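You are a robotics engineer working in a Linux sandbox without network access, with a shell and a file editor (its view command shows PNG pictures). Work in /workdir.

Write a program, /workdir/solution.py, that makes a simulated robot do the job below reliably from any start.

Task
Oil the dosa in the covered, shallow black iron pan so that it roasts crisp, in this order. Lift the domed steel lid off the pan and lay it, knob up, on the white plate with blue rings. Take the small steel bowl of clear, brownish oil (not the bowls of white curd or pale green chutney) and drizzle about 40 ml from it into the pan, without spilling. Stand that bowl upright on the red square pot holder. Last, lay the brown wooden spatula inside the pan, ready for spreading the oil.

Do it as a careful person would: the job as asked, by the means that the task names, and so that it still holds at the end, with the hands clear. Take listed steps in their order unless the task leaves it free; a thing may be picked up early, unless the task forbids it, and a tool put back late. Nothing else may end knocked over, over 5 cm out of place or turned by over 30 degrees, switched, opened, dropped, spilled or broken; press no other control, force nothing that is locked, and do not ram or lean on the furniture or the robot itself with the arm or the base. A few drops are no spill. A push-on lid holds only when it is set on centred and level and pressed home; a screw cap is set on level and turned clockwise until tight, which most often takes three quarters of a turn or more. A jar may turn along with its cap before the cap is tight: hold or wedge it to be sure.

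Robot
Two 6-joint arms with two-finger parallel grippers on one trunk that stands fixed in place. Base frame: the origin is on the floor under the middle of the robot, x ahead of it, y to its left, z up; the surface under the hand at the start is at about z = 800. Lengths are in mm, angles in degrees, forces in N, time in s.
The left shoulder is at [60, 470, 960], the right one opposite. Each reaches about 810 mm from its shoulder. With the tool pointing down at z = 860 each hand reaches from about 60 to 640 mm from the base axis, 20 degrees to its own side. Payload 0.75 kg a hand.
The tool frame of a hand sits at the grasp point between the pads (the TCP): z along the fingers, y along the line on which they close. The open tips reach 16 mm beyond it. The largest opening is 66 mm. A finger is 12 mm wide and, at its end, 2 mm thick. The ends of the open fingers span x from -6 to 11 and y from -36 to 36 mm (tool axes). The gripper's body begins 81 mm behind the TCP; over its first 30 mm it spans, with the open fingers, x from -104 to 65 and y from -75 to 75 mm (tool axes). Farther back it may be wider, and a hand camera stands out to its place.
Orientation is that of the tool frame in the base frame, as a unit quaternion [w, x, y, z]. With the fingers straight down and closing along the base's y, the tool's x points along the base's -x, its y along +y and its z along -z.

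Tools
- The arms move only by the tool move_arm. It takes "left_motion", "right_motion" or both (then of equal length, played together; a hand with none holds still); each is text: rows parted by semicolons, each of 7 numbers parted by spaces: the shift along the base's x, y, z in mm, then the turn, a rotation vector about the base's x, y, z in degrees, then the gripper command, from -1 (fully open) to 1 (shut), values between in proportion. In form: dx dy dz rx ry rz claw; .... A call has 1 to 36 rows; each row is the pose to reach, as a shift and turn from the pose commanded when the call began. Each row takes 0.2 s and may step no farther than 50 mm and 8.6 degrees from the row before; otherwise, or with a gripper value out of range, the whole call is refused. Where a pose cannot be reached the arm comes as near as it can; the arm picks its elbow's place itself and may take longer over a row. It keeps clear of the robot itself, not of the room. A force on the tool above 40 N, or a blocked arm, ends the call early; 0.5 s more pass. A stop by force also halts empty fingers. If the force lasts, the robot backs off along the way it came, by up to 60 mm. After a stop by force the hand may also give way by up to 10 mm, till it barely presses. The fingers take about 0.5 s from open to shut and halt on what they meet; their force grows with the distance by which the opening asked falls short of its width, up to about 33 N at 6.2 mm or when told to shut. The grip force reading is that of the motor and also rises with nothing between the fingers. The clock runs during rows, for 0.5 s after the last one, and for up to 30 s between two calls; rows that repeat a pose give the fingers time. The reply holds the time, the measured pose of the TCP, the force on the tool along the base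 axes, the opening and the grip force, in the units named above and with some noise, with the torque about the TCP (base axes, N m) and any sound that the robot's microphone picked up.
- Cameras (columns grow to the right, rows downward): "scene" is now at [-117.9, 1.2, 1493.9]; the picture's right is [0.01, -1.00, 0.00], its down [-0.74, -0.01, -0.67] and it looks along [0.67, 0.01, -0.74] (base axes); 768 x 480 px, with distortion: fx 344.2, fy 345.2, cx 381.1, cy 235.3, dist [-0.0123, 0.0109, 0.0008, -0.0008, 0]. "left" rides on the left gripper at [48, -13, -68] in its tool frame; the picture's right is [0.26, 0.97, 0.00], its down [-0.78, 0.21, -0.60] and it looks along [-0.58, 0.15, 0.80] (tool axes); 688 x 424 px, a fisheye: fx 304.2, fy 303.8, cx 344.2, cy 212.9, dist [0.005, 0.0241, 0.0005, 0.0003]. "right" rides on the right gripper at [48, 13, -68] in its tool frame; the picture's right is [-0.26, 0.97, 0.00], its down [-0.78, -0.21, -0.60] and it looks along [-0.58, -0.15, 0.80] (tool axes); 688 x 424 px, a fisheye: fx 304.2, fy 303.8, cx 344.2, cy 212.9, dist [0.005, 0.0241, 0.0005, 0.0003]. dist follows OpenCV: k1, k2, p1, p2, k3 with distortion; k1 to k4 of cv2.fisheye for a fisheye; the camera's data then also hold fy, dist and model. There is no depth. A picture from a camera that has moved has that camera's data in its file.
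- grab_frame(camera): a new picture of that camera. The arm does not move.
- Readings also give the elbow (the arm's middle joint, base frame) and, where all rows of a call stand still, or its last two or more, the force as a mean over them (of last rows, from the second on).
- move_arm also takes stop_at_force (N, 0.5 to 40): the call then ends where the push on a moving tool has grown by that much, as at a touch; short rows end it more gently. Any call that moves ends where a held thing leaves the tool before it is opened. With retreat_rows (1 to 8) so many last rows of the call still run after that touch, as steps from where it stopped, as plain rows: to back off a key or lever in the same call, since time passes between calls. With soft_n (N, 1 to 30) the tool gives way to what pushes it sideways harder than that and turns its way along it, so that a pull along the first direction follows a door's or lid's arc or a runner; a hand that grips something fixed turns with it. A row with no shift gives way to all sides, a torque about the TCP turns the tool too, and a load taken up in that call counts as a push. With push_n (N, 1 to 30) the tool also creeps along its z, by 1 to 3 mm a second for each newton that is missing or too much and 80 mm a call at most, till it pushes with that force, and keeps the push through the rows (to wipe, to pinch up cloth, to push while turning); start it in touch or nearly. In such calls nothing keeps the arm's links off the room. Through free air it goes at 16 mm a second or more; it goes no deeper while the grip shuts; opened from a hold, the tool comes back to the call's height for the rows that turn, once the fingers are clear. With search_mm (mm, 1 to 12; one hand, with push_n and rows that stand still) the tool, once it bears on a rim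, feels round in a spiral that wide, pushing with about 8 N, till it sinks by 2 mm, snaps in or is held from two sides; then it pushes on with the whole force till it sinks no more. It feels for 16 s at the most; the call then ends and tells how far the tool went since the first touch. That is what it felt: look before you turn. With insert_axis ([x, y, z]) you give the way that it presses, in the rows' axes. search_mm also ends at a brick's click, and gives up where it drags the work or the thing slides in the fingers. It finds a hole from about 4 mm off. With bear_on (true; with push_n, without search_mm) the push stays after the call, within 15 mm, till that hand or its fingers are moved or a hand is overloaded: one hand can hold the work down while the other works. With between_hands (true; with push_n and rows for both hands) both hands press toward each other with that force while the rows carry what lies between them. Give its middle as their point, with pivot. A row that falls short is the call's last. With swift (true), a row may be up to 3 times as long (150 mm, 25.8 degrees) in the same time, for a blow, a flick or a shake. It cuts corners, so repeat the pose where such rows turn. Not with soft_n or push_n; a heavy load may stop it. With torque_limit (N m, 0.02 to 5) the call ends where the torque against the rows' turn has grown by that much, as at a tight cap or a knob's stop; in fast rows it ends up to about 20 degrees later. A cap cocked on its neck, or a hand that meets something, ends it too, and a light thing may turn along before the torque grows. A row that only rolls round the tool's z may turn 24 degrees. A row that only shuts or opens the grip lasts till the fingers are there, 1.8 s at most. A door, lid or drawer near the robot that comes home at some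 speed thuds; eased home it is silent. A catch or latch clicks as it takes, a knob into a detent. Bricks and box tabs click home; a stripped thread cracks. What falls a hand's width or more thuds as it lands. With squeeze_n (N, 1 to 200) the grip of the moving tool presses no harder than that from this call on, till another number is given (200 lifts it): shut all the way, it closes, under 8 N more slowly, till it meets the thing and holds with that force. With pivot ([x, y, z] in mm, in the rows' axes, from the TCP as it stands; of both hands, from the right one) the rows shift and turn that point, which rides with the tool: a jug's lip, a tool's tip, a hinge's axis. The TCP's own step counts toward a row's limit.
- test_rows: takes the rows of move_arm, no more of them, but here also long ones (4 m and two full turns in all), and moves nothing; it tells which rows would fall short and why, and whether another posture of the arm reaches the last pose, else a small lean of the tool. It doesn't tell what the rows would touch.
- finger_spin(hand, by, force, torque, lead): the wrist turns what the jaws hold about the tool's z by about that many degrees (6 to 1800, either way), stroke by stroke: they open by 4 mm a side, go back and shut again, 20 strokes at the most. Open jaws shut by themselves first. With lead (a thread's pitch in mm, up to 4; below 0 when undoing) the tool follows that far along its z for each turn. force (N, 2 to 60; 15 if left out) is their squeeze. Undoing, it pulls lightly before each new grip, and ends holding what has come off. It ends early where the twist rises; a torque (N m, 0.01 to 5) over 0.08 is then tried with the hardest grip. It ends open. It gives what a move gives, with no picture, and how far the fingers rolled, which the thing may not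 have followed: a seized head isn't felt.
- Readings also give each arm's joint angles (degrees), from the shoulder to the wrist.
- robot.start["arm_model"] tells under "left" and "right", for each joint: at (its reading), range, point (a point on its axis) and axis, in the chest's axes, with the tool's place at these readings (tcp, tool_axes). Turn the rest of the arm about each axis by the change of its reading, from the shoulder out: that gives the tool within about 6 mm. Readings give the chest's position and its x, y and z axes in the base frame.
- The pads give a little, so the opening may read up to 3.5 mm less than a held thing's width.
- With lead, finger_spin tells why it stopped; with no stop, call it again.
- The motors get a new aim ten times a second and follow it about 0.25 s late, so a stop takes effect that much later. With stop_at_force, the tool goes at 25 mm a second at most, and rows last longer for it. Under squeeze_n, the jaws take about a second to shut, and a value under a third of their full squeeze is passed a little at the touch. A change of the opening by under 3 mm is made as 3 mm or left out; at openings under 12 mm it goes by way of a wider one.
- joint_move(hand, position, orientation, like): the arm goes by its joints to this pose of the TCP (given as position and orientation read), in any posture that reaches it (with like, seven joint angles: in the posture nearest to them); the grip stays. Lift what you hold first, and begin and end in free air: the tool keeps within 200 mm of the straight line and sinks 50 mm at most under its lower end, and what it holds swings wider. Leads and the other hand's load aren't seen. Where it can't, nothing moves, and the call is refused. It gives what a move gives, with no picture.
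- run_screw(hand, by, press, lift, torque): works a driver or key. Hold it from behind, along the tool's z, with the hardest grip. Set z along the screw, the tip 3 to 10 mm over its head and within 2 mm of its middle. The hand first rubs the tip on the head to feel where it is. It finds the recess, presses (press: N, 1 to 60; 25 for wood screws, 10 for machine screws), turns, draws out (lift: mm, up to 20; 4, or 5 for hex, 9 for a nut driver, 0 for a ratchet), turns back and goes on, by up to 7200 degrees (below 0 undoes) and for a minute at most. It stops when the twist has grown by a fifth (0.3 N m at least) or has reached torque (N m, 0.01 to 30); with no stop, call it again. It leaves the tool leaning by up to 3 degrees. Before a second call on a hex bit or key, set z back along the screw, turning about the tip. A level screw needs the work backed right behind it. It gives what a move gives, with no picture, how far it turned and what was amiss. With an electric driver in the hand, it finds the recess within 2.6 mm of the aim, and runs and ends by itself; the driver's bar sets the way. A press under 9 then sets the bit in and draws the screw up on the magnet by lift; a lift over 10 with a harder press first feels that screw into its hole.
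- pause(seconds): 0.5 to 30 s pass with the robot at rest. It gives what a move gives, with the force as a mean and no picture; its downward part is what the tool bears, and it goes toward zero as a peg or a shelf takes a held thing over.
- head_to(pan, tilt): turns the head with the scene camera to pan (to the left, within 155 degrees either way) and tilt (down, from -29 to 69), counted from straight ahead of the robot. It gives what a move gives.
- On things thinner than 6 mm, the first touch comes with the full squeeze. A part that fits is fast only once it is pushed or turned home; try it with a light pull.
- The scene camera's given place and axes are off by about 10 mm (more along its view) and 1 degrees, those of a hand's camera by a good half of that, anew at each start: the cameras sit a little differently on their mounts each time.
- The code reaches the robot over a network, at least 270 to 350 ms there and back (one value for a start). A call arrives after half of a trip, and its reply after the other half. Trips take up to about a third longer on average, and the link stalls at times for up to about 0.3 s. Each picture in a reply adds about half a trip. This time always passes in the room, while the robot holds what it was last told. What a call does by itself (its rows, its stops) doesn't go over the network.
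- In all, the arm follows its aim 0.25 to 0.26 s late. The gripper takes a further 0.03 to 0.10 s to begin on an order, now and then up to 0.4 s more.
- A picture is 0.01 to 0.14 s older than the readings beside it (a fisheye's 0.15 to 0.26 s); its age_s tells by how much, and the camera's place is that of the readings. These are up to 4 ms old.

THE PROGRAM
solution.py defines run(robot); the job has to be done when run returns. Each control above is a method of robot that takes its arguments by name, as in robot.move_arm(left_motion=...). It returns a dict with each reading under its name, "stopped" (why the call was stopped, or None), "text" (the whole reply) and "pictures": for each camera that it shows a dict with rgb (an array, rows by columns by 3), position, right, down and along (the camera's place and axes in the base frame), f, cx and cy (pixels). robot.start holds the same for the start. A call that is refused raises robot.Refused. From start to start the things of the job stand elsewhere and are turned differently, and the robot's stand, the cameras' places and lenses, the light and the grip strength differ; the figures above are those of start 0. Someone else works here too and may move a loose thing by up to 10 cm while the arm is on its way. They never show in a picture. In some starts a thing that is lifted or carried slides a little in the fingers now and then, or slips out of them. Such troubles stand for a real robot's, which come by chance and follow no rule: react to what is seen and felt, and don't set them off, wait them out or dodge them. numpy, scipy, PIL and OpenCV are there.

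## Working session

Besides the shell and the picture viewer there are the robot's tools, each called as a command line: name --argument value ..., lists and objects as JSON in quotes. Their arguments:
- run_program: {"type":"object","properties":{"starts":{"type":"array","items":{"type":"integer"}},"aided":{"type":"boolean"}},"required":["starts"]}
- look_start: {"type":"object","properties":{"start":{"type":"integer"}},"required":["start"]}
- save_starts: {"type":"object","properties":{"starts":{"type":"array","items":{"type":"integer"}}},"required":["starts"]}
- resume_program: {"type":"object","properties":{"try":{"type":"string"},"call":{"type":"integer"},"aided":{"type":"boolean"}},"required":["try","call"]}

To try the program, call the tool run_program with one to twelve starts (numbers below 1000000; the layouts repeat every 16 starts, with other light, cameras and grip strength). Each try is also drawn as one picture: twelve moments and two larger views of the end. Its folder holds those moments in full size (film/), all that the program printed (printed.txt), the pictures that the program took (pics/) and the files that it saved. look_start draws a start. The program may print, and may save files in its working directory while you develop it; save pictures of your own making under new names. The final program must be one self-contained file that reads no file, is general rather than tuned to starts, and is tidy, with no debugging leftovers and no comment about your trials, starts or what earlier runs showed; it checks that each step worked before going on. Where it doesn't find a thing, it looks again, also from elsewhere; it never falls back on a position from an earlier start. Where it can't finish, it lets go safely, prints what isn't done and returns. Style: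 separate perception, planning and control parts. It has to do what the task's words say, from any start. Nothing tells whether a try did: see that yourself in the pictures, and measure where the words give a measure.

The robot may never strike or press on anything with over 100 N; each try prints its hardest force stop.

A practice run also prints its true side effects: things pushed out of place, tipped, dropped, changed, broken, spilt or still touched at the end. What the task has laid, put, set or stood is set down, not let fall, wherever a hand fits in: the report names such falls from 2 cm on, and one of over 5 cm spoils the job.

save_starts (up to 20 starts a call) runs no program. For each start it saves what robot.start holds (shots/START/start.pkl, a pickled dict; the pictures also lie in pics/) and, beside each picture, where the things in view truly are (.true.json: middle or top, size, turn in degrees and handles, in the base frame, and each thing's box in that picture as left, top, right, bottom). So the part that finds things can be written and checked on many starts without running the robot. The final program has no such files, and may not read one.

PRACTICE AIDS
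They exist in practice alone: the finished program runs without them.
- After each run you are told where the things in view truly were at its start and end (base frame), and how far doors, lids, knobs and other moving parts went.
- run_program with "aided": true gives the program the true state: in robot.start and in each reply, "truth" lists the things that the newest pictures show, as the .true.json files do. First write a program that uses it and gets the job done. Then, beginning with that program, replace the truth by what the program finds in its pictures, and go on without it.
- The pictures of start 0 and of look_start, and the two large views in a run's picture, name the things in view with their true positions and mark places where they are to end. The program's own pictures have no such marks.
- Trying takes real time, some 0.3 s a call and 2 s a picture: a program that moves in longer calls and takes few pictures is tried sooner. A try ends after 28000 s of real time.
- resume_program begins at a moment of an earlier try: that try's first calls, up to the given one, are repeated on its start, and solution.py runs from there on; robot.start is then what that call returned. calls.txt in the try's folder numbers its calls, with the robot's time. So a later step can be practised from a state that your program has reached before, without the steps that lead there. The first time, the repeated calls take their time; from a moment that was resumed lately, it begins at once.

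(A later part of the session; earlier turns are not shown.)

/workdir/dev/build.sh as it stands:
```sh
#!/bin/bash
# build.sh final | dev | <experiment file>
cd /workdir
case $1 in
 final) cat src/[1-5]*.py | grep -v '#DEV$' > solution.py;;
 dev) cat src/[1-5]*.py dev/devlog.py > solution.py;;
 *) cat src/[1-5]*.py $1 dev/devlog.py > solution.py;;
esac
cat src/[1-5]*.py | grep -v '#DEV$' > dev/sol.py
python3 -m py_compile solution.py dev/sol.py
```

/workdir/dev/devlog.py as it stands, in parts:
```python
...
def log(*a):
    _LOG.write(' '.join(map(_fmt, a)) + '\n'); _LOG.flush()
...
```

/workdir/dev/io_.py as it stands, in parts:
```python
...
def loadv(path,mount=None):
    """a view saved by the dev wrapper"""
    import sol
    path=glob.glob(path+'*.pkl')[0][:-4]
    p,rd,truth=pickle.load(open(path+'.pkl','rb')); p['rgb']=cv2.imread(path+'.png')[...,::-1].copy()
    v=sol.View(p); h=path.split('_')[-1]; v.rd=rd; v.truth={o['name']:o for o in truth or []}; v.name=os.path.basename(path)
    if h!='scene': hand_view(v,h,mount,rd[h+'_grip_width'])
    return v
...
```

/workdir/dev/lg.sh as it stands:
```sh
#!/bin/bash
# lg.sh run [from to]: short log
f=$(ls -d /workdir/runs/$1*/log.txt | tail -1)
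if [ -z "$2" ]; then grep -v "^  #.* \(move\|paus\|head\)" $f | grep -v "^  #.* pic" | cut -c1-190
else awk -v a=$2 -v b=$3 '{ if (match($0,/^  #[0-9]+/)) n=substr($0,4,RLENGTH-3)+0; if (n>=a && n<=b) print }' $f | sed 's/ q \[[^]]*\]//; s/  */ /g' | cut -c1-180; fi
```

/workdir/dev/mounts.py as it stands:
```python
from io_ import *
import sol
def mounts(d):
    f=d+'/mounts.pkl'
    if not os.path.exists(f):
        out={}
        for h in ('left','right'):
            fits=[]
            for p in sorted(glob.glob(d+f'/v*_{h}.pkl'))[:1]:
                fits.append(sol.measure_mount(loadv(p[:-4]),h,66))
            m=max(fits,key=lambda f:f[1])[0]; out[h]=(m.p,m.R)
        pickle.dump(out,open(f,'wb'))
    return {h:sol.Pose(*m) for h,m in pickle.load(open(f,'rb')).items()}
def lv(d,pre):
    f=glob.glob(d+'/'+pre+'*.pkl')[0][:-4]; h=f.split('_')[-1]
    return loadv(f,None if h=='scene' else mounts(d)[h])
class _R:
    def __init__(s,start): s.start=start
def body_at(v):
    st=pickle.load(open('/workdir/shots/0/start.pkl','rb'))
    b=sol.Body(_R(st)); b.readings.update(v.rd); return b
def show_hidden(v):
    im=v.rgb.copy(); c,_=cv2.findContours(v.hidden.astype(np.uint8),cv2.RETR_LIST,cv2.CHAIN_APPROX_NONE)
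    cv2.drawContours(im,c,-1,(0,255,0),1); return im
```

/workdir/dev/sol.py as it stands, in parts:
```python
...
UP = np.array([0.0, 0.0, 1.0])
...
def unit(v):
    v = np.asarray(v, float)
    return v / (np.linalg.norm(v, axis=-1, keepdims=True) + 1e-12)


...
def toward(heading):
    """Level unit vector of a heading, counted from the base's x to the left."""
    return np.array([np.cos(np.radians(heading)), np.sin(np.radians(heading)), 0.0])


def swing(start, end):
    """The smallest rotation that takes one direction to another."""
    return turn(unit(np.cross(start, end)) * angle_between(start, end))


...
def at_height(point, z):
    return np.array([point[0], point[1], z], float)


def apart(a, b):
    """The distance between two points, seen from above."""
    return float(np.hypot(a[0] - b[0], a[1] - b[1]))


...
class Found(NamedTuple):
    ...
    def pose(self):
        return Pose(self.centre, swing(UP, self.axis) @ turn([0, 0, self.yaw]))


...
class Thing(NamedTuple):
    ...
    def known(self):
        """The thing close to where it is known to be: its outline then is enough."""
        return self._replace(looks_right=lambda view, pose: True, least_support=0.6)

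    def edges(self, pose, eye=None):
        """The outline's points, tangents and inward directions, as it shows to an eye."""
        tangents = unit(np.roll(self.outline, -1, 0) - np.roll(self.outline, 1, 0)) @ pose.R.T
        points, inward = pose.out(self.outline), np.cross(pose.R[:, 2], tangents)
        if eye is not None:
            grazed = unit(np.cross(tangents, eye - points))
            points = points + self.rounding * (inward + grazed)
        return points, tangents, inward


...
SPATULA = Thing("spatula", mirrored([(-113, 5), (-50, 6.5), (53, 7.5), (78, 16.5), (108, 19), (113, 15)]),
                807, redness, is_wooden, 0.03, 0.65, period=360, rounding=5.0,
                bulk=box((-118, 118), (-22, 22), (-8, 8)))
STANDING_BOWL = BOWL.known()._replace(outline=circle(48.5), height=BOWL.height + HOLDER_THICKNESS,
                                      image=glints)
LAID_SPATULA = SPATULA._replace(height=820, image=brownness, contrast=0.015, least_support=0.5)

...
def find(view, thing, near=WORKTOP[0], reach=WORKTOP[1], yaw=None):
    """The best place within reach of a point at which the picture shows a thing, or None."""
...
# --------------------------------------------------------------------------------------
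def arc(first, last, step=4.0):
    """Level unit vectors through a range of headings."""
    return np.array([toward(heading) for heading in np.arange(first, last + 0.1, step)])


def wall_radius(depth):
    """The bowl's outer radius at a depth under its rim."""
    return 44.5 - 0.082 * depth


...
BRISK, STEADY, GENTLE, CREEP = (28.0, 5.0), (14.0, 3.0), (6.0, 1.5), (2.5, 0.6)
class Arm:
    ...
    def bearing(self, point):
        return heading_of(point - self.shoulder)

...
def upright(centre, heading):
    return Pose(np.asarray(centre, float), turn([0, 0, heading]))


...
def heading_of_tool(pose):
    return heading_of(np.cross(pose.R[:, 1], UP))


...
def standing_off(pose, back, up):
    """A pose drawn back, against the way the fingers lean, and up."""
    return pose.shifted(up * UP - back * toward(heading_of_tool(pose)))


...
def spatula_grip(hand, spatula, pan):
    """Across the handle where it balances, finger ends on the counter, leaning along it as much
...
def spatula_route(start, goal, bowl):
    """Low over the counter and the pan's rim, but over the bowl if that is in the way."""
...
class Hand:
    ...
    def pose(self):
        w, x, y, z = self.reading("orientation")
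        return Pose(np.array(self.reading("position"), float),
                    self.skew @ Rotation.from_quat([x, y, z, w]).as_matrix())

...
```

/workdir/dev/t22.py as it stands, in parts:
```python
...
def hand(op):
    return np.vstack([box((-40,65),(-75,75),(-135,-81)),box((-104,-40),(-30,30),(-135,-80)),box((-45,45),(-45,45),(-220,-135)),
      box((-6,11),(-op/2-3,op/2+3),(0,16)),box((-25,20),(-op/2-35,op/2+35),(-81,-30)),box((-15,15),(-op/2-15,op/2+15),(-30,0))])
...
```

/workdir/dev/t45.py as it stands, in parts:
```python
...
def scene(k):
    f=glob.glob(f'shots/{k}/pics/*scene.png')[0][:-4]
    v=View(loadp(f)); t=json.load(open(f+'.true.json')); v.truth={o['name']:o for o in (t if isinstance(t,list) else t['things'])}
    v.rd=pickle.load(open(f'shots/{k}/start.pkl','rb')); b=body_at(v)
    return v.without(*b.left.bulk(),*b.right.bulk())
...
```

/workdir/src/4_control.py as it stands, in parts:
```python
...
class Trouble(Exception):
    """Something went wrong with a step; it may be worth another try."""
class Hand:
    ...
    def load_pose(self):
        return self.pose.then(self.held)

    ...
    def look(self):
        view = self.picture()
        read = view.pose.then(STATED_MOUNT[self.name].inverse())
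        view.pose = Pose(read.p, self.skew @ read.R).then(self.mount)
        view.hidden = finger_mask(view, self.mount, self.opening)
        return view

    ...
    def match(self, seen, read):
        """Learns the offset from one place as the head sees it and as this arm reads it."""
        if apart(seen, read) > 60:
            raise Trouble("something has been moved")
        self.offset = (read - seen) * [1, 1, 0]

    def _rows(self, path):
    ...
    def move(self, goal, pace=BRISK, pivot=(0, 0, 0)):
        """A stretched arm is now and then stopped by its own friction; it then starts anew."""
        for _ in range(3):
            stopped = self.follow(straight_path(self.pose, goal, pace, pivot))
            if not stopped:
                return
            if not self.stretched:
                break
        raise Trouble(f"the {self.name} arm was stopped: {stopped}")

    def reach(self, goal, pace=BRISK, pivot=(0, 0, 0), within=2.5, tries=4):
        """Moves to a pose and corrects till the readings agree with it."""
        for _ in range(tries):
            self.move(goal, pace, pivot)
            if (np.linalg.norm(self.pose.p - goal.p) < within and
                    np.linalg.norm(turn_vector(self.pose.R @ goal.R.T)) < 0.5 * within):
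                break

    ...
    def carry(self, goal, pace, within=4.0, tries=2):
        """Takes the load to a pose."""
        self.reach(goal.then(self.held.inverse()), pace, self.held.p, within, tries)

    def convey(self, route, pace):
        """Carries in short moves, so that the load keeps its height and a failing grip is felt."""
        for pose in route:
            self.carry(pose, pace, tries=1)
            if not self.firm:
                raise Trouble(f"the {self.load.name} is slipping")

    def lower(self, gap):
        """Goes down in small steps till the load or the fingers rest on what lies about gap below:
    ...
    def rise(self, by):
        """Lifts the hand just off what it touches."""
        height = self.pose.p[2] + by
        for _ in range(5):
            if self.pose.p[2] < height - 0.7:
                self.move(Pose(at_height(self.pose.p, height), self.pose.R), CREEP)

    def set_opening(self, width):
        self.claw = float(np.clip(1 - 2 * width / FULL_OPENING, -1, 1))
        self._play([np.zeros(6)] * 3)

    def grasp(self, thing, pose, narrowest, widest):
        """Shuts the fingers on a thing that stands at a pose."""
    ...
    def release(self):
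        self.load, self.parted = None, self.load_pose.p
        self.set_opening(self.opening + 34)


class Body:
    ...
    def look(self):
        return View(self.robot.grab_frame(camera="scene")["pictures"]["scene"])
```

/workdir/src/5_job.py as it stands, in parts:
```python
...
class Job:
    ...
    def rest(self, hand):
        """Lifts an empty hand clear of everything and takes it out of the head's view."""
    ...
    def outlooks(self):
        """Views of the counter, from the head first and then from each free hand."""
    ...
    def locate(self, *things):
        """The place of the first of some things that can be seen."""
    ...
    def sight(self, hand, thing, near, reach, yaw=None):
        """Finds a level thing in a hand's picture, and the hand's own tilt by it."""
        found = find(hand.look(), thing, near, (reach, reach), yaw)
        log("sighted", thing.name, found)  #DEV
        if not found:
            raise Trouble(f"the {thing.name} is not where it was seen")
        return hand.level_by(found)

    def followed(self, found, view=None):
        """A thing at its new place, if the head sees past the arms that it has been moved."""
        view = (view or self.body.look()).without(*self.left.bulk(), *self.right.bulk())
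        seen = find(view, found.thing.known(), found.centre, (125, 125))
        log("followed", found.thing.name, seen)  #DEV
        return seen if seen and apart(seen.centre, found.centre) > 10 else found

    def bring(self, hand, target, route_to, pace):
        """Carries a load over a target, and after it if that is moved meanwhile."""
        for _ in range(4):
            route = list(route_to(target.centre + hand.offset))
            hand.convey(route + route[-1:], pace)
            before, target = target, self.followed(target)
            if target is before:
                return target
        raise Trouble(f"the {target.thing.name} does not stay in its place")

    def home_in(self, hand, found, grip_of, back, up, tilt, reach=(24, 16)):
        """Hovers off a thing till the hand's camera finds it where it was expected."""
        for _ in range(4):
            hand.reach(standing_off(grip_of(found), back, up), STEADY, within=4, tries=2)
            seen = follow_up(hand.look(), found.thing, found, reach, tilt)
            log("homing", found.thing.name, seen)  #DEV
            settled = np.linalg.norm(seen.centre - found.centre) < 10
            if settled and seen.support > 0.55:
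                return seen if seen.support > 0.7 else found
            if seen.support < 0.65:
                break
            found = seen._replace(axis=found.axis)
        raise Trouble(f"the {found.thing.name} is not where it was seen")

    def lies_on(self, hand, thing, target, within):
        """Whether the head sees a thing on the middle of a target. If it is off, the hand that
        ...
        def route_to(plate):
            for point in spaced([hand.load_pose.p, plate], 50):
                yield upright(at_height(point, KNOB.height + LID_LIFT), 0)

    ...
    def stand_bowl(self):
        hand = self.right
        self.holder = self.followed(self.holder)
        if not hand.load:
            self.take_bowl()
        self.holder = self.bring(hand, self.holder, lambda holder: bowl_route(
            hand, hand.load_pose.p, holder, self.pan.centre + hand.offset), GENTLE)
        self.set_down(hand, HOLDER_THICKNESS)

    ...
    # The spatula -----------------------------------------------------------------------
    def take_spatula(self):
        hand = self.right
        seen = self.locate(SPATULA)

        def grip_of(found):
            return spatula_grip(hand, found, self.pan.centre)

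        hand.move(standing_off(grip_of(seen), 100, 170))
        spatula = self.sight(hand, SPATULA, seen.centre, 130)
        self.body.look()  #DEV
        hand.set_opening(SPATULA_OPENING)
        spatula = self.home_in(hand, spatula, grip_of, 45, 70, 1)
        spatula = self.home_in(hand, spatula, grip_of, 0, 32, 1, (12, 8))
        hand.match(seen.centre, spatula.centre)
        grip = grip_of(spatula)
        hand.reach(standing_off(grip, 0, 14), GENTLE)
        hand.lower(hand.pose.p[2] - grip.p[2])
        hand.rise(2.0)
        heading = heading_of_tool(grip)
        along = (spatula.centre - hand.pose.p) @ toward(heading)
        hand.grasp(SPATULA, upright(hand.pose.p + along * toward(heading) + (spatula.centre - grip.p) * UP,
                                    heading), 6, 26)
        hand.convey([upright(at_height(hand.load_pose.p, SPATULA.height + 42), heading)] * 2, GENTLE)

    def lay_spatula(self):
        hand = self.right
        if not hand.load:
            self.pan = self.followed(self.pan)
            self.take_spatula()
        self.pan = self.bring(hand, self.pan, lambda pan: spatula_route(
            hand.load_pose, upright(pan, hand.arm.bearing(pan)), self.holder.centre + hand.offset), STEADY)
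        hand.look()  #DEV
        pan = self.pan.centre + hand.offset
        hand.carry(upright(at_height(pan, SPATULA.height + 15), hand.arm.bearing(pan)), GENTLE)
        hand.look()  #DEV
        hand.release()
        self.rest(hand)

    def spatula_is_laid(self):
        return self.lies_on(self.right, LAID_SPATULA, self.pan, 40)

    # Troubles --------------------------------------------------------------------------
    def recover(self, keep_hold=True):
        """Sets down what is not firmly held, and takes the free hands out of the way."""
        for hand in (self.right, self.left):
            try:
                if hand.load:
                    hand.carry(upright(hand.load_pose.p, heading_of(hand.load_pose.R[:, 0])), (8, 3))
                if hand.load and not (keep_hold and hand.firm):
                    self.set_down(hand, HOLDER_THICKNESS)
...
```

View /tmp/m.png

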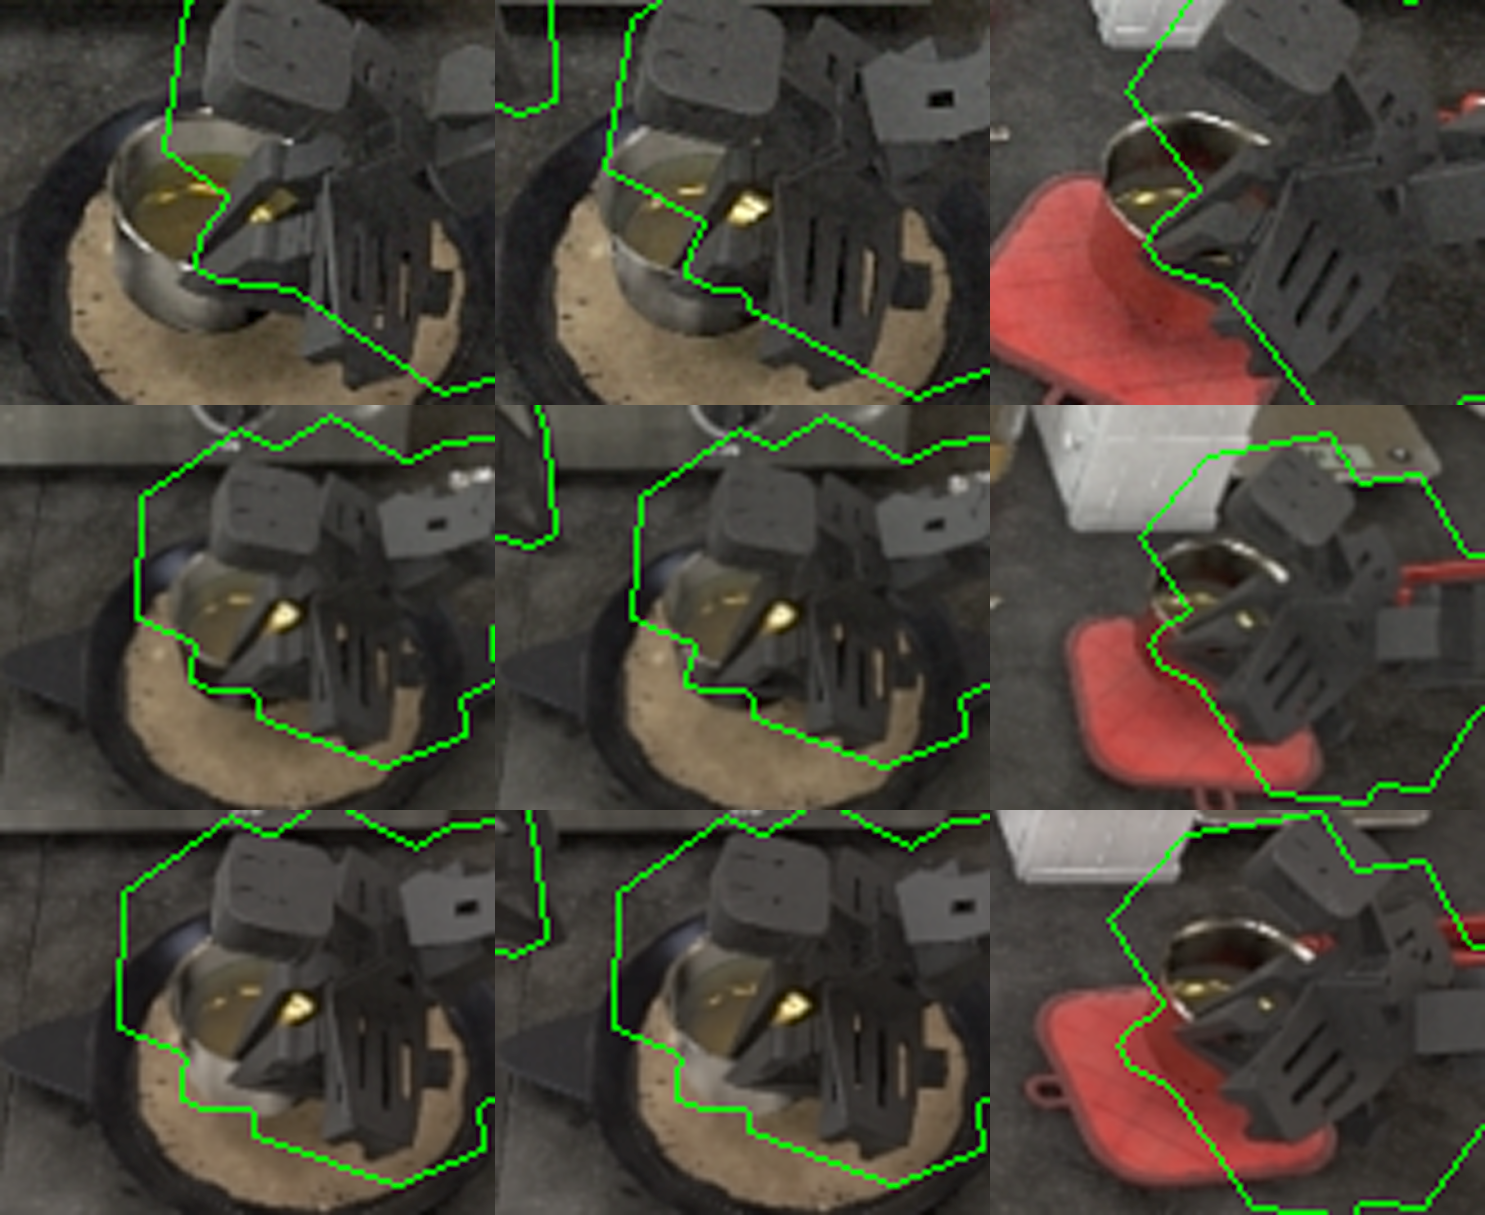

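```bash
cd /workdir && python3 - <<'E'
p='src/2b_things.py'; s=open(p).read()
s=s.replace("tangents = unit(np.roll(self.outline, -1, 0) - np.roll(self.outline, 1, 0)) @ pose.R.T","tangents = unit(np.gradient(self.outline, axis=0)) @ pose.R.T")
s=s.replace("LAID_SPATULA = SPATULA._replace(height=820, image=brownness, contrast=0.015, least_support=0.5)",
"""LAID_SPATULA = SPATULA._replace(height=820, image=brownness, contrast=0.02)
# What the head sees of them past the right hand.
HELD_BOWL = STANDING_BOWL._replace(outline=48.5 * arc(-20, 116, 2))
HELD_SPATULA = LAID_SPATULA.known()._replace(least_support=0.45)""")
open(p,'w').write(s)
p='src/2c_oil.py'; s=open(p).read()
a=s.index('def arc('); b=s.index('def wall_radius')
arc=s[a:b]; s=s[:a]+s[b:]
open(p,'w').write(s)
p='src/1_geometry.py'; s=open(p).read()
s=s.replace('def swing(',arc+'def swing(')
open(p,'w').write(s)
E
dev/build.sh dev
cat > dev/t49.py <<'E'
from mounts import *
from sol import *
for d in ('runs/015_start18','runs/015_start24','runs/016_start24','runs/016_start23'):
    for f in sorted(glob.glob(d+'/v*scene.pkl')):
        v=loadv(f[:-4]); o=v.truth.get('steel oil bowl'); s=v.truth.get('wooden spatula')
        if o and o['centre'][2]>850 and o['centre'][1]<-200:
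            c=np.array(o['centre'],float)+[0,0,31]
            for e in ([0,0,0],[40,-30,0]):
                g=find(v,HELD_BOWL._replace(height=c[2],least_support=0.1),c+e,(70,70))
                print(v.name[:4],'bowl',c,o['tilt'],g and (g.centre-c,round(g.support,2)),end=' | ')
            print()
        if s and s['centre'][2]>835:
            c=np.array(s['centre'],float)
            for e in ([0,0,0],[40,-30,0]):
                g=find(v,HELD_SPATULA._replace(height=c[2],least_support=0.1),c+e,(70,70))
                print(v.name[:4],'spat',c,g and (g.centre-c,round(g.support,2),round(g.yaw)),end=' | ')
            print()
E
python3 -c "
import sys; sys.path.insert(0,'dev'); exec(open('dev/t49.py').read())" | sed 's/array//g'
```

```text
v137 bowl [ 473. -317.  898.] 2 (([-1. ,  8.2,  0. ]), 0.87) | v137 bowl [ 473. -317.  898.] 2 (([-1. ,  8.2,  0. ]), 0.87) | 
v165 bowl [ 485. -319.  896.] 4 (([0.5, 7.4, 0. ]), 0.83) | v165 bowl [ 485. -319.  896.] 4 (([0.5, 7.4, 0. ]), 0.83) | 
v194 bowl [ 481. -321.  898.] 4 (([0.7, 6.1, 0. ]), 0.84) | v194 bowl [ 481. -321.  898.] 4 (([0.7, 6.1, 0. ]), 0.84) | 
v197 bowl [ 473. -310.  898.] 3 (([0.5, 6.5, 0. ]), 0.78) | v197 bowl [ 473. -310.  898.] 3 (([0.5, 6.5, 0. ]), 0.78) | 
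v227 bowl [ 474. -307.  896.] 8 (([1.6, 4.4, 0. ]), 0.73) | v227 bowl [ 474. -307.  896.] 8 (([1.6, 4.3, 0. ]), 0.74) | 
v230 bowl [ 465. -294.  895.] 12 (([3.1, 0.4, 0. ]), 0.74) | v230 bowl [ 465. -294.  895.] 12 (([3.1, 0.4, 0. ]), 0.74) | 
v258 bowl [ 474. -309.  897.] 7 (([2.1, 3.6, 0. ]), 0.86) | v258 bowl [ 474. -309.  897.] 7 (([2.1, 3.6, 0. ]), 0.86) | 
v129 bowl [ 461. -372.  902.] 6 (([-3. , -4.2,  0. ]), 0.71) | v129 bowl [ 461. -372.  902.] 6 (([-3. , -4.2,  0. ]), 0.71) | 
v137 bowl [ 462. -371.  903.] 6 (([-5.1, -2.5,  0. ]), 0.82) | v137 bowl [ 462. -371.  903.] 6 (([-5.1, -2.5,  0. ]), 0.82) | 
v188 spat [390.  -5. 848.] (([ -5.8, -10.9,   0. ]), 0.66, 52) | v188 spat [390.  -5. 848.] (([ -5.8, -10.9,   0. ]), 0.66, 52) | 
v233 spat [420.  -8. 857.] (([-13.6, -18.7,   0. ]), 0.67, 55) | v233 spat [420.  -8. 857.] (([-13.6, -18.7,   0. ]), 0.67, 55) | 
v117 bowl [ 441. -398.  902.] 3 (([  9.8, -18.4,   0. ]), 0.72) | v117 bowl [ 441. -398.  902.] 3 (([  9.8, -18.4,   0. ]), 0.72) | 
v214 spat [394.   7. 850.] (([  4.4, -16.1,   0. ]), 0.66, 52) | v214 spat [394.   7. 850.] (([  4.4, -16.1,   0. ]), 0.66, 52) | 
```

```bash
cd /workdir && python3 - <<'E'
p='src/5_job.py'; s=open(p).read()
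a=s.index('    def bring('); b=s.index('    def home_in')
s=s[:a]+'''    def bring(self, hand, target, route_to, pace, looks=None):
        """Carries a load over a target. The head then checks where the target lies and, given the
        load's looks in the hand, where that is; the hand follows till both agree."""
        for _ in range(5):
            goal = target.centre + hand.offset
            route = list(route_to(goal))
            hand.convey(route + route[-1:], pace)
            view, load = self.body.look(), hand.load_pose.p
            seen = looks and find(view, looks._replace(height=load[2]), load - hand.offset, (70, 70))
            log("in hand", seen, load, hand.offset)  #DEV
            if seen:
                hand.match(seen.centre, load)
            target = self.followed(target, view)
            if apart(goal, target.centre + hand.offset) < 6:
                return target
        raise Trouble(f"the {target.thing.name} does not stay in its place")

'''+s[b:]
s=s.replace("hand, hand.load_pose.p, holder, self.pan.centre + hand.offset), GENTLE)","hand, hand.load_pose.p, holder, self.pan.centre + hand.offset), GENTLE, HELD_BOWL)")
a=s.index('    def take_spatula'); b=s.index('    # Troubles')
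s=s[:a]+'''    def take_spatula(self):
        hand = self.right
        seen = find(next(self.outlooks()), LAID_SPATULA, self.pan.centre, (125, 125)) or self.locate(SPATULA)

        def grip_of(found):
            return spatula_grip(hand, found, self.pan.centre)

        hand.move(standing_off(grip_of(seen), 100, 170))
        spatula = self.sight(hand, seen.thing, seen.centre, 130)
        hand.set_opening(SPATULA_OPENING)
        spatula = self.home_in(hand, spatula, grip_of, 45, 70, 1)
        spatula = self.home_in(hand, spatula, grip_of, 0, 32, 1, (12, 8))
        hand.match(seen.centre, spatula.centre)
        grip = grip_of(spatula)
        hand.reach(standing_off(grip, 0, 14), GENTLE)
        hand.lower(hand.pose.p[2] - grip.p[2])
        hand.rise(2.0)
        heading = heading_of_tool(grip)
        along = (spatula.centre - hand.pose.p) @ toward(heading)
        hand.grasp(SPATULA, upright(hand.pose.p + along * toward(heading) + (spatula.centre - grip.p) * UP,
                                    heading), 6, 26)
        hand.convey([upright(at_height(hand.load_pose.p, SPATULA.height + 42), heading)] * 2, GENTLE)

    def lay_spatula(self):
        hand = self.right
        if not hand.load:
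            self.pan = self.followed(self.pan)
            self.take_spatula()
        self.pan = self.bring(hand, self.pan, lambda pan: spatula_route(
            hand.load_pose, upright(pan, hand.arm.bearing(pan)), self.holder.centre + hand.offset),
            STEADY, HELD_SPATULA)
        pan = self.pan.centre + hand.offset
        hand.carry(upright(at_height(pan, LAID_SPATULA.height + 2), hand.arm.bearing(pan)), GENTLE)
        hand.release()
        self.rest(hand)

    def spatula_is_laid(self):
        return self.lies_on(self.right, LAID_SPATULA, self.pan, 26)

'''+s[b:]
open(p,'w').write(s)
p='src/4_control.py'; s=open(p).read()
s=s.replace('''        """Learns the offset from one place as the head sees it and as this arm reads it."""
        if apart(seen, read) > 60:
            raise Trouble("something has been moved")
        self.offset = (read - seen) * [1, 1, 0]
''','''        """Learns the offset from one place as the head sees it and as this arm reads it. Places
        too far apart for that are those of a thing that was moved in between."""
        if apart(seen, read) < 55:
            self.offset = (read - seen) * [1, 1, 0]
''')
s=s.replace('''raise Trouble(f"the {self.name} arm was stopped: {stopped}")''','''raise Trouble(f"the {self.name} arm was stopped on its way")''')
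open(p,'w').write(s)
E
dev/build.sh dev
```

```text
(no output)
```

run_program --starts '[16,19,26]' --aided true

```text
start 16: the program ran to its end; ended at 450 s after 215 calls; force stops 12, the hardest at 40 N; side effects: none; picture: runs/017_start16/film.png
truly, at the start (base frame, mm): steel pan lid middle [450.0, 50.0, 852.0], turned -90.0 degrees; dinner plate middle [430.0, 370.0, 812.0], turned -90.0 degrees; steel oil bowl middle [738.0, -116.0, 831.0], turned -90.0 degrees; iron dosa pan middle [450.0, 50.0, 813.0], turned -90.0 degrees; pot holder middle [478.0, -285.0, 806.0], turned 89.0 degrees; wooden spatula middle [303.0, -297.0, 807.0], turned -121.0 degrees; oil spoon middle [615.0, -150.0, 807.0], turned 82.0 degrees; right burner knob middle [638.0, 75.0, 881.0], turned to 0.0 degrees (shut 0.0, open 170.0)
truly, at the end (base frame, mm): steel pan lid middle [436.0, 365.0, 851.0], turned -90.0 degrees; dinner plate middle [430.0, 370.0, 812.0], turned -90.0 degrees; steel oil bowl middle [444.0, 89.0, 837.0], turned -38.0 degrees; iron dosa pan middle [450.0, 50.0, 813.0], turned -90.0 degrees; pot holder middle [478.0, -285.0, 806.0], turned 89.0 degrees; wooden spatula middle [303.0, -297.0, 807.0], turned -121.0 degrees; iron turner middle [310.0, 541.0, 804.0], turned -90.0 degrees; dish cloth middle [353.0, -653.0, 801.0], its own corners [[274.0, -568.0, 801.0], [269.0, -727.0, 801.0], [428.0, -735.0, 801.0], [433.0, -575.0, 801.0]], 100% lying open; left burner knob middle [638.0, 533.0, 881.0], turned to 0.0 degrees (shut 0.0, open 170.0); middle burner knob middle [638.0, 307.0, 881.0], turned to 0.0 degrees (shut 0.0, open 170.0)
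truly, parts that move: right burner knob turns from 0 (shut) to 170 (open) degrees: 0 at the start, 0 to 0 on the way, 0 at the end; left burner knob turns from 0 (shut) to 170 (open) degrees: 0 at the start, 0 to 0 on the way, 0 at the end; middle burner knob turns from 0 (shut) to 170 (open) degrees: 0 at the start, 0 to 0 on the way, 0 at the end; left pot cupboard door turns from 0 (shut) to 108 (open) degrees: 0 at the start, 0 to 0 on the way, 0 at the end
Trouble: the oil bowl slipped out of the fingers.
Trouble: the oil bowl slipped out of the fingers.
Trouble: the right arm was stopped on its way.
Trouble: the pan has been moved.
Trouble: the right arm was stopped on its way.
Not done: pour the oil into the pan; stand the bowl on the pot holder; lay the spatula in the pan

start 19: the program ran to its end; ended at 365 s after 171 calls; force stops 0; side effects: none; picture: runs/017_start19/film.png
truly, at the start (base frame, mm): steel pan lid middle [400.0, 0.0, 852.0], turned -90.0 degrees; dinner plate middle [380.0, 320.0, 812.0], turned -90.0 degrees; steel oil bowl middle [688.0, -166.0, 831.0], turned -90.0 degrees; iron dosa pan middle [400.0, 0.0, 813.0], turned -90.0 degrees; pot holder middle [429.0, -301.0, 806.0], turned -88.0 degrees; wooden spatula middle [266.0, -354.0, 807.0], turned -74.0 degrees; right burner knob middle [588.0, 26.0, 881.0], turned to 0.0 degrees (shut 0.0, open 170.0); middle burner knob middle [588.0, 257.0, 881.0], turned to 0.0 degrees (shut 0.0, open 170.0); oil spoon middle [565.0, -200.0, 807.0], turned 82.0 degrees; low pan support middle [778.0, 27.0, 925.0], turned -45.0 degrees; burner head middle [778.0, 27.0, 913.0], turned -90.0 degrees; drip tray middle [778.0, 27.0, 905.0], turned -70.0 degrees
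truly, at the end (base frame, mm): steel pan lid middle [383.0, 316.0, 851.0], turned -90.0 degrees; dinner plate middle [380.0, 321.0, 812.0], turned -90.0 degrees; steel oil bowl middle [374.0, 29.0, 837.0], turned -46.0 degrees; iron dosa pan middle [400.0, 0.0, 813.0], turned -90.0 degrees; pot holder middle [429.0, -301.0, 806.0], turned -88.0 degrees; wooden spatula middle [266.0, -354.0, 807.0], turned -74.0 degrees; iron turner middle [260.0, 491.0, 804.0], turned -90.0 degrees; left burner knob middle [588.0, 483.0, 881.0], turned to 0.0 degrees (shut 0.0, open 170.0); lid middle [690.0, -395.0, 1079.0], turned 180.0 degrees; paprika jar middle [690.0, -395.0, 1045.0], turned 180.0 degrees; dish cloth middle [303.0, -703.0, 801.0], its own corners [[224.0, -618.0, 801.0], [219.0, -777.0, 801.0], [378.0, -784.0, 801.0], [383.0, -625.0, 801.0]], 100% lying open; lid middle [685.0, -395.0, 957.0], turned 180.0 degrees; middle burner knob middle [588.0, 257.0, 881.0], turned to 0.0 degrees (shut 0.0, open 170.0); cinnamon jar middle [685.0, -395.0, 923.0], turned 180.0 degrees
truly, parts that move: right burner knob turns from 0 (shut) to 170 (open) degrees: 0 at the start, 0 to 0 on the way, 0 at the end; middle burner knob turns from 0 (shut) to 170 (open) degrees: 0 at the start, 0 to 0 on the way, 0 at the end; left burner knob turns from 0 (shut) to 170 (open) degrees: 0 at the start, 0 to 0 on the way, 0 at the end
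Trouble: the oil bowl is slipping.
Trouble: the pan has been moved.
Trouble: the pan has been moved.
Trouble: the pan has been moved.
Trouble: the pan has been moved.
Not done: pour the oil into the pan; stand the bowl on the pot holder; lay the spatula in the pan

start 26: the program ran to its end; ended at 466 s after 211 calls; force stops 0; side effects: none; picture: runs/017_start26/film.png
truly, at the start (base frame, mm): steel pan lid middle [400.0, 0.0, 852.0], turned -90.0 degrees; dinner plate middle [450.0, 438.0, 812.0], turned -90.0 degrees; steel oil bowl middle [688.0, -166.0, 831.0], turned -90.0 degrees; iron dosa pan middle [400.0, 0.0, 813.0], turned -90.0 degrees; pot holder middle [402.0, -418.0, 806.0], turned -157.0 degrees; wooden spatula middle [244.0, -431.0, 807.0], turned -84.0 degrees; right burner knob middle [588.0, 25.0, 881.0], turned to 0.0 degrees (shut 0.0, open 170.0); middle burner knob middle [588.0, 257.0, 881.0], turned to 0.0 degrees (shut 0.0, open 170.0); oil spoon middle [565.0, -200.0, 807.0], turned 82.0 degrees
truly, at the end (base frame, mm): steel pan lid middle [456.0, 433.0, 851.0], turned -90.0 degrees; dinner plate middle [450.0, 438.0, 812.0], turned -90.0 degrees; steel oil bowl middle [400.0, -408.0, 841.0], turned -94.0 degrees; iron dosa pan middle [400.0, 0.0, 813.0], turned -90.0 degrees; pot holder middle [403.0, -418.0, 806.0], turned -157.0 degrees; wooden spatula middle [400.0, 0.0, 823.0], turned -130.0 degrees; iron turner middle [260.0, 491.0, 804.0], turned -90.0 degrees; left burner knob middle [588.0, 483.0, 881.0], turned to 0.0 degrees (shut 0.0, open 170.0); lid middle [690.0, -395.0, 1079.0], turned 180.0 degrees; paprika jar middle [690.0, -395.0, 1045.0], turned 180.0 degrees; lid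 middle [685.0, -395.0, 957.0], turned 180.0 degrees; dish cloth middle [303.0, -703.0, 801.0], its own corners [[224.0, -618.0, 801.0], [219.0, -777.0, 801.0], [378.0, -785.0, 801.0], [383.0, -625.0, 801.0]], 100% lying open; middle burner knob middle [588.0, 257.0, 881.0], turned to 0.0 degrees (shut 0.0, open 170.0); cinnamon jar middle [685.0, -395.0, 923.0], turned 180.0 degrees
truly, parts that move: right burner knob turns from 0 (shut) to 170 (open) degrees: 0 at the start, 0 to 0 on the way, 0 at the end; middle burner knob turns from 0 (shut) to 170 (open) degrees: 0 at the start, 0 to 0 on the way, 0 at the end; left burner knob turns from 0 (shut) to 170 (open) degrees: 0 at the start, 0 to 0 on the way, 0 at the end; top right drawers drawer slides from 0 (shut) to 475 (open) mm: 0 at the start, 0 to 0 on the way, 0 at the end; second right drawers drawer slides from 0 (shut) to 475 (open) mm: 0 at the start, 0 to 0 on the way, 0 at the end
Done, with about 41 ml of oil in the pan.
```

```bash
cd /workdir && for k in 16 19 26; do echo == $k; dev/lg.sh 017_start$k | grep -v "^mount\|lid\|plate" | sed 's/tilt \[[^]]*\] //; s/  */ /g' | cut -c1-140; done
```

```text
== 16
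in hand None [436.2 364.9 907.3] [19.2 12.7 0. ]
located pot holder <[ 473. -296.9 807. ] sup 1.00 yaw -2>
located pan with the dosa <[435.5 37.5 806. ] sup 0.94 yaw 0>
located oil bowl <[ 714.3 -130.4 861. ] sup 0.80 yaw 0>
sighted oil bowl <[ 736.9 -129.5 861.3] sup 0.98 yaw 0>
homing oil bowl <[ 726.1 -103.3 854.6] sup 0.99 yaw 0>
homing oil bowl <[ 726.2 -101.7 854.3] sup 0.99 yaw 0>
homing oil bowl <[ 728.9 -102.6 856.2] sup 0.89 yaw 0>
MOVED 58 steel oil bowl [738.0, -116.0, 831.0] [734.0, -121.0, 833.0] -90.0 -100.0
TROUBLE the oil bowl slipped out of the fingers
followed pan with the dosa <[435.7 37.9 806. ] sup 0.93 yaw 0>
sighted oil bowl <[ 709.7 -122.8 863.7] sup 1.00 yaw 0>
homing oil bowl <[ 700.7 -104.8 855.7] sup 0.97 yaw 0>
homing oil bowl <[ 700.7 -103.7 855.8] sup 0.99 yaw 0>
homing oil bowl <[ 702.7 -104.3 856.7] sup 0.88 yaw 0>
MOVED 87 steel oil bowl [710.0, -114.0, 831.0] [703.0, -116.0, 831.0] -84.0 -96.0
TROUBLE the oil bowl slipped out of the fingers
followed pan with the dosa <[435.7 37.9 806. ] sup 0.93 yaw 0>
sighted oil bowl <[ 667. -111.8 865.2] sup 0.99 yaw 0>
homing oil bowl <[661.1 -96.4 859.4] sup 0.96 yaw 0>
homing oil bowl <[660.9 -95.9 859.3] sup 1.00 yaw 0>
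homing oil bowl <[661.7 -96. 860. ] sup 0.82 yaw 0>
MOVED 117 oil spoon [619.0, -150.0, 814.0] [599.0, -154.0, 807.0] 86.0 93.0
in hand None [435.5 90.5 897.5] [14.1 26.9 -0. ]
followed pan with the dosa <[435.4 38.1 806. ] sup 0.98 yaw 0>
gauge <[441.4 87.2 901.9] sup 0.86 yaw 0> off [ 6.6 -3.3 3.1] read [0.1 0.1] depth 36.53 [-1.2 -0.3] 0.62
gauge <[441.4 86.1 898.3] sup 0.88 yaw 0> off [ 5.3 -3.2 1.5] read [-0.2 0. ] depth 21.37 [1.2 0.3] 1.0
followed pan with the dosa <[435.5 38.2 806. ] sup 1.00 yaw 0>
gauge <[441. 85.9 899.4] sup 0.87 yaw 0> off [ 5. -3.3 1.6] read [-0.1 -0. ] depth 22.68 [1.2 0.3] 1.0
POUR asked 30.3 reached 30.08 poured 7.11 bias -1.49
followed pan with the dosa <[435.6 38.3 806. ] sup 1.00 yaw 0>
TROUBLE the right arm was stopped on its way
in hand None [435.6 89. 902.5] [14.1 26.9 -0. ]
followed pan with the dosa <[436. 36.5 806. ] sup 0.89 yaw 0>
gauge <[441.1 87.3 904.1] sup 0.82 yaw 0> off [ 5.7 -2.9 2.1] read [-0.2 -0.3] depth 26.56 [1.1 0.2] 1.0
followed pan with the dosa <[436.7 35.9 806. ] sup 0.95 yaw 0>
gauge <[440.7 86.7 900.2] sup 0.85 yaw 0> off [ 5.3 -3.2 1.9] read [-0. 0.1] depth 26.68 [1.3 0.3] 1.0
POUR asked 33.39 reached 33.24 poured 28.92 bias -1.57
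followed pan with the dosa <[428.7 45.3 806. ] sup 0.93 yaw 0>
TROUBLE the pan has been moved
in hand None [429.7 96.6 898.7] [14.1 26.9 -0. ]
followed pan with the dosa <[427.2 43.9 806. ] sup 0.88 yaw 0>
gauge <[434.4 95.4 900.8] sup 0.90 yaw 0> off [ 4.9 -2.3 2.6] read [-0.2 0.2] depth 26.68 [0.9 0.2] 1.0
followed pan with the dosa <[427.4 43.6 806. ] sup 0.86 yaw 0>
TROUBLE the right arm was stopped on its way
== 19
in hand None [384.6 316.6 908.7] [ -6. -19.5 0. ]
located pot holder <[ 418.8 -286.4 807. ] sup 1.00 yaw 1>
located pan with the dosa <[408.6 14.9 806. ] sup 0.88 yaw 0>
located oil bowl <[ 695.4 -154.3 861. ] sup 0.68 yaw 0>
sighted oil bowl <[ 688. -170.9 866.3] sup 0.96 yaw 0>
homing oil bowl <[ 679.9 -155.1 858.3] sup 0.97 yaw 0>
homing oil bowl <[ 682.7 -154.6 857.9] sup 0.82 yaw 0>
MOVED 53 steel oil bowl [688.0, -166.0, 831.0] [680.0, -167.0, 831.0] -90.0 -102.0
TROUBLE the oil bowl is slipping
followed pan with the dosa <[406.6 14.4 806. ] sup 0.85 yaw 0>
sighted oil bowl <[ 636.1 -155.6 863.5] sup 0.95 yaw 0>
homing oil bowl <[ 635.3 -151.9 857.6] sup 0.98 yaw 0>
homing oil bowl <[ 639.3 -151.3 858.5] sup 0.79 yaw 0>
in hand None [377.8 40.1 896.7] [-15.1 -0.5 -0. ]
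followed pan with the dosa <[404.4 14.2 806. ] sup 0.88 yaw 0>
gauge <[390. 34.7 910.8] sup 0.78 yaw 0> off [11.5 -6.9 10.3] read [-0.3 -0. ] depth 36.05 [-2.2 -0.6] 0.6
gauge <[389.9 34.9 911.4] sup 0.77 yaw 0> off [11.4 -6.7 10.9] read [-0.3 -0. ] depth 34.73 [0.8 0.2] 0.76
followed pan with the dosa <[404.4 13.9 806. ] sup 0.88 yaw 0>
gauge <[385.8 34.8 909.9] sup 0.56 yaw 0> off [ 9. -2.2 15.2] read [-0.1 0.2] depth 35.66 [-2.2 -0.6] 1.0
gauge <[390.5 31.3 907.9] sup 0.85 yaw 0> off [11.3 -8.7 7.7] read [-0.3 -0.3] depth 35.87 [-1.1 -0.3] 1.0
POUR asked 42.16 reached 41.95 poured 6.16 bias -1.18
followed pan with the dosa <[394.1 15.1 806. ] sup 0.78 yaw 0>
TROUBLE the pan has been moved
in hand None [363.9 38.3 896.7] [-15.1 -0.5 -0. ]
followed pan with the dosa <[407.4 14.3 806. ] sup 0.86 yaw 0>
in hand None [378. 38.1 898.5] [-15.1 -0.5 -0. ]
followed pan with the dosa <[407.8 14.8 806. ] sup 0.87 yaw 0>
gauge <[390.2 31.8 907.4] sup 0.84 yaw 0> off [11.1 -7.3 8.3] read [-0. -0.3] depth 35.63 [-1.3 -0.3] 1.0
followed pan with the dosa <[393.7 14.8 806. ] sup 0.80 yaw 0>
TROUBLE the pan has been moved
in hand None [363.7 38.4 897.8] [-15.1 -0.5 -0. ]
followed pan with the dosa <[393.7 14.5 806. ] sup 0.90 yaw 0>
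gauge <[375.4 30.5 909.2] sup 0.78 yaw 0> off [11.1 -7.1 9.5] read [-0.2 -0. ] depth 35.69 [-1.7 -0.5] 1.0
followed pan with the dosa <[393.7 14.3 806. ] sup 0.87 yaw 0>
gauge <[373.3 29. 904.6] sup 0.79 yaw 0> off [11. -7.8 8.7] read [0. 0.2] depth 36.21 [-1.1 -0.3] 0.86
POUR asked 42.6 reached 42.73 poured 8.06 bias -1.69
followed pan with the dosa <[407.7 14.9 806. ] sup 0.87 yaw 0>
TROUBLE the pan has been moved
in hand None [377.2 39.6 898.1] [-15.1 -0.5 -0. ]
followed pan with the dosa <[393.8 13.3 806. ] sup 0.78 yaw 0>
in hand None [364.8 38.1 899.2] [-15.1 -0.5 -0. ]
followed pan with the dosa <[393.6 14.2 806. ] sup 0.84 yaw 0>
gauge <[374.4 30.1 909.2] sup 0.79 yaw 0> off [10.7 -7.1 9.2] read [0.1 0.2] depth 36.32 [-2. -0.5] 1.0
followed pan with the dosa <[407.9 14.8 806. ] sup 0.89 yaw 0>
TROUBLE the pan has been moved
== 26
in hand None [455.6 430.3 910.4] [ 7.7 -0.8 0. ]
located pot holder <[ 392.6 -391.8 807. ] sup 1.00 yaw 23>
located pan with the dosa <[397.2 4.6 806. ] sup 0.77 yaw 0>
located oil bowl <[ 671.9 -158. 861. ] sup 0.80 yaw 0>
sighted oil bowl <[ 679.7 -173.5 855. ] sup 0.99 yaw 0>
homing oil bowl <[ 682.7 -154.6 852.3] sup 0.99 yaw 0>
homing oil bowl <[ 686.4 -156.4 852. ] sup 0.83 yaw 0>
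MOVED 56 steel oil bowl [688.0, -166.0, 831.0] [679.0, -167.0, 831.0] -90.0 -102.0
in hand None [394. 34.8 898.9] [11. 3.8 -0. ]
followed pan with the dosa <[397.8 3.5 806. ] sup 0.83 yaw 0>
gauge <[393. 29.8 910.7] sup 0.83 yaw 0> off [-0.4 -4.7 12.5] read [-0.2 -0.3] depth 36.42 [-0.9 -0.2] 0.7
followed pan with the dosa <[398. 3.6 806. ] sup 0.85 yaw 0>
gauge <[392.5 28.1 910.7] sup 0.78 yaw 0> off [-0.9 -4.4 12.7] read [-0.2 0.3] depth 36.93 [-0.4 -0.1] 1.0
POUR asked 43.41 reached 43.54 poured 2.8 bias -1.94
followed pan with the dosa <[400.7 3.9 806. ] sup 0.88 yaw 0>
gauge <[393. 28.5 911.1] sup 0.77 yaw 0> off [-0.7 -3.7 12.2] read [-0.3 -0.1] depth 39.63 [-0.4 -0.1] 1.0
POUR asked 47.02 reached 47.27 poured 17.5 bias -3.66
followed pan with the dosa <[401.3 4.3 806. ] sup 0.93 yaw 0>
gauge <[392.5 28.8 910.2] sup 0.79 yaw 0> off [-0.5 -3.4 12.1] read [-0.3 -0.1] depth 41.69 [0.1 0. ] 0.91
POUR asked 50.11 reached 49.78 poured 28.71 bias -4.72
followed pan with the dosa <[400.9 3.7 806. ] sup 0.94 yaw 0>
gauge <[392.7 29.9 910.9] sup 0.77 yaw 0> off [-0.9 -2.6 12.6] read [-0.3 0.5] depth 41.54 [-1.8 -0.3] 0.81
POUR asked 51.17 reached 51.39 poured 27.92 bias -7.43
followed pan with the dosa <[400.7 4. 806. ] sup 0.94 yaw 0>
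gauge <[392.4 29.9 910.9] sup 0.77 yaw 0> off [-0.5 -2.7 12.6] read [-0.5 0.1] depth 44.18 [-5.3 -0.9] 0.8
gauge <[392.7 31. 909.6] sup 0.85 yaw 0> off [-1.7 -2.2 12.5] read [-0.1 -0. ] depth 44.0 [-5.5 -0.6] 0.65
POUR asked 53.88 reached 53.66 poured 41.31 bias -7.06
followed pot holder <[ 392.8 -392.5 807. ] sup 1.00 yaw 23>
in hand <[ 386.4 -387. 899.3] sup 0.69 yaw 0> [ 404.1 -390. 899.3] [11. 3.8 -0. ]
followed pot holder <[ 393.2 -393.1 807. ] sup 1.00 yaw 23>
in hand <[ 396.1 -396.7 897.5] sup 0.74 yaw 0> [ 410.1 -394.1 897.5] [17.7 -3. 0. ]
followed pot holder <[ 393. -393.1 807. ] sup 1.00 yaw 23>
in hand <[ 388.6 -387.7 898.4] sup 0.77 yaw 0> [ 406.2 -387.9 898.4] [14. 2.6 0. ]
followed pot holder <[ 393.1 -393.2 807. ] sup 1.00 yaw 23>
followed pot holder <[ 394.2 -392. 807. ] sup 0.94 yaw 23>
lies oil bowl <[ 391.9 -389.5 873. ] sup 0.90 yaw 0> 2.39
followed pan with the dosa <[392.7 8.2 806. ] sup 0.85 yaw 0>
located spatula <[ 244. -412.8 807. ] sup 0.99 yaw 276>
sighted spatula <[ 222.7 -423.5 818.7] sup 0.84 yaw 280>
homing spatula <[ 229.9 -419.7 807.7] sup 0.94 yaw 281>
homing spatula <[ 230.7 -420.1 807.7] sup 0.95 yaw 281>
homing spatula <[ 237.6 -423.7 807.9] sup 0.95 yaw 282>
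in hand <[386.5 -0.4 849.7] sup 0.75 yaw 228> [391.3 -5.7 849.7] [ -6.5 -10.9 0. ]
followed pan with the dosa <[401.2 4. 806. ] sup 0.90 yaw 0>
in hand <[394.8 4. 848. ] sup 0.67 yaw 229> [403.2 -0.5 848. ] [ 4.8 -5.2 0. ]
followed pan with the dosa <[401. 4.1 806. ] sup 0.87 yaw 0>
followed pan with the dosa <[399. 4.8 806. ] sup 0.82 yaw 0>
lies spatula <[398.5 5. 820. ] sup 0.93 yaw 229> 1.33
```

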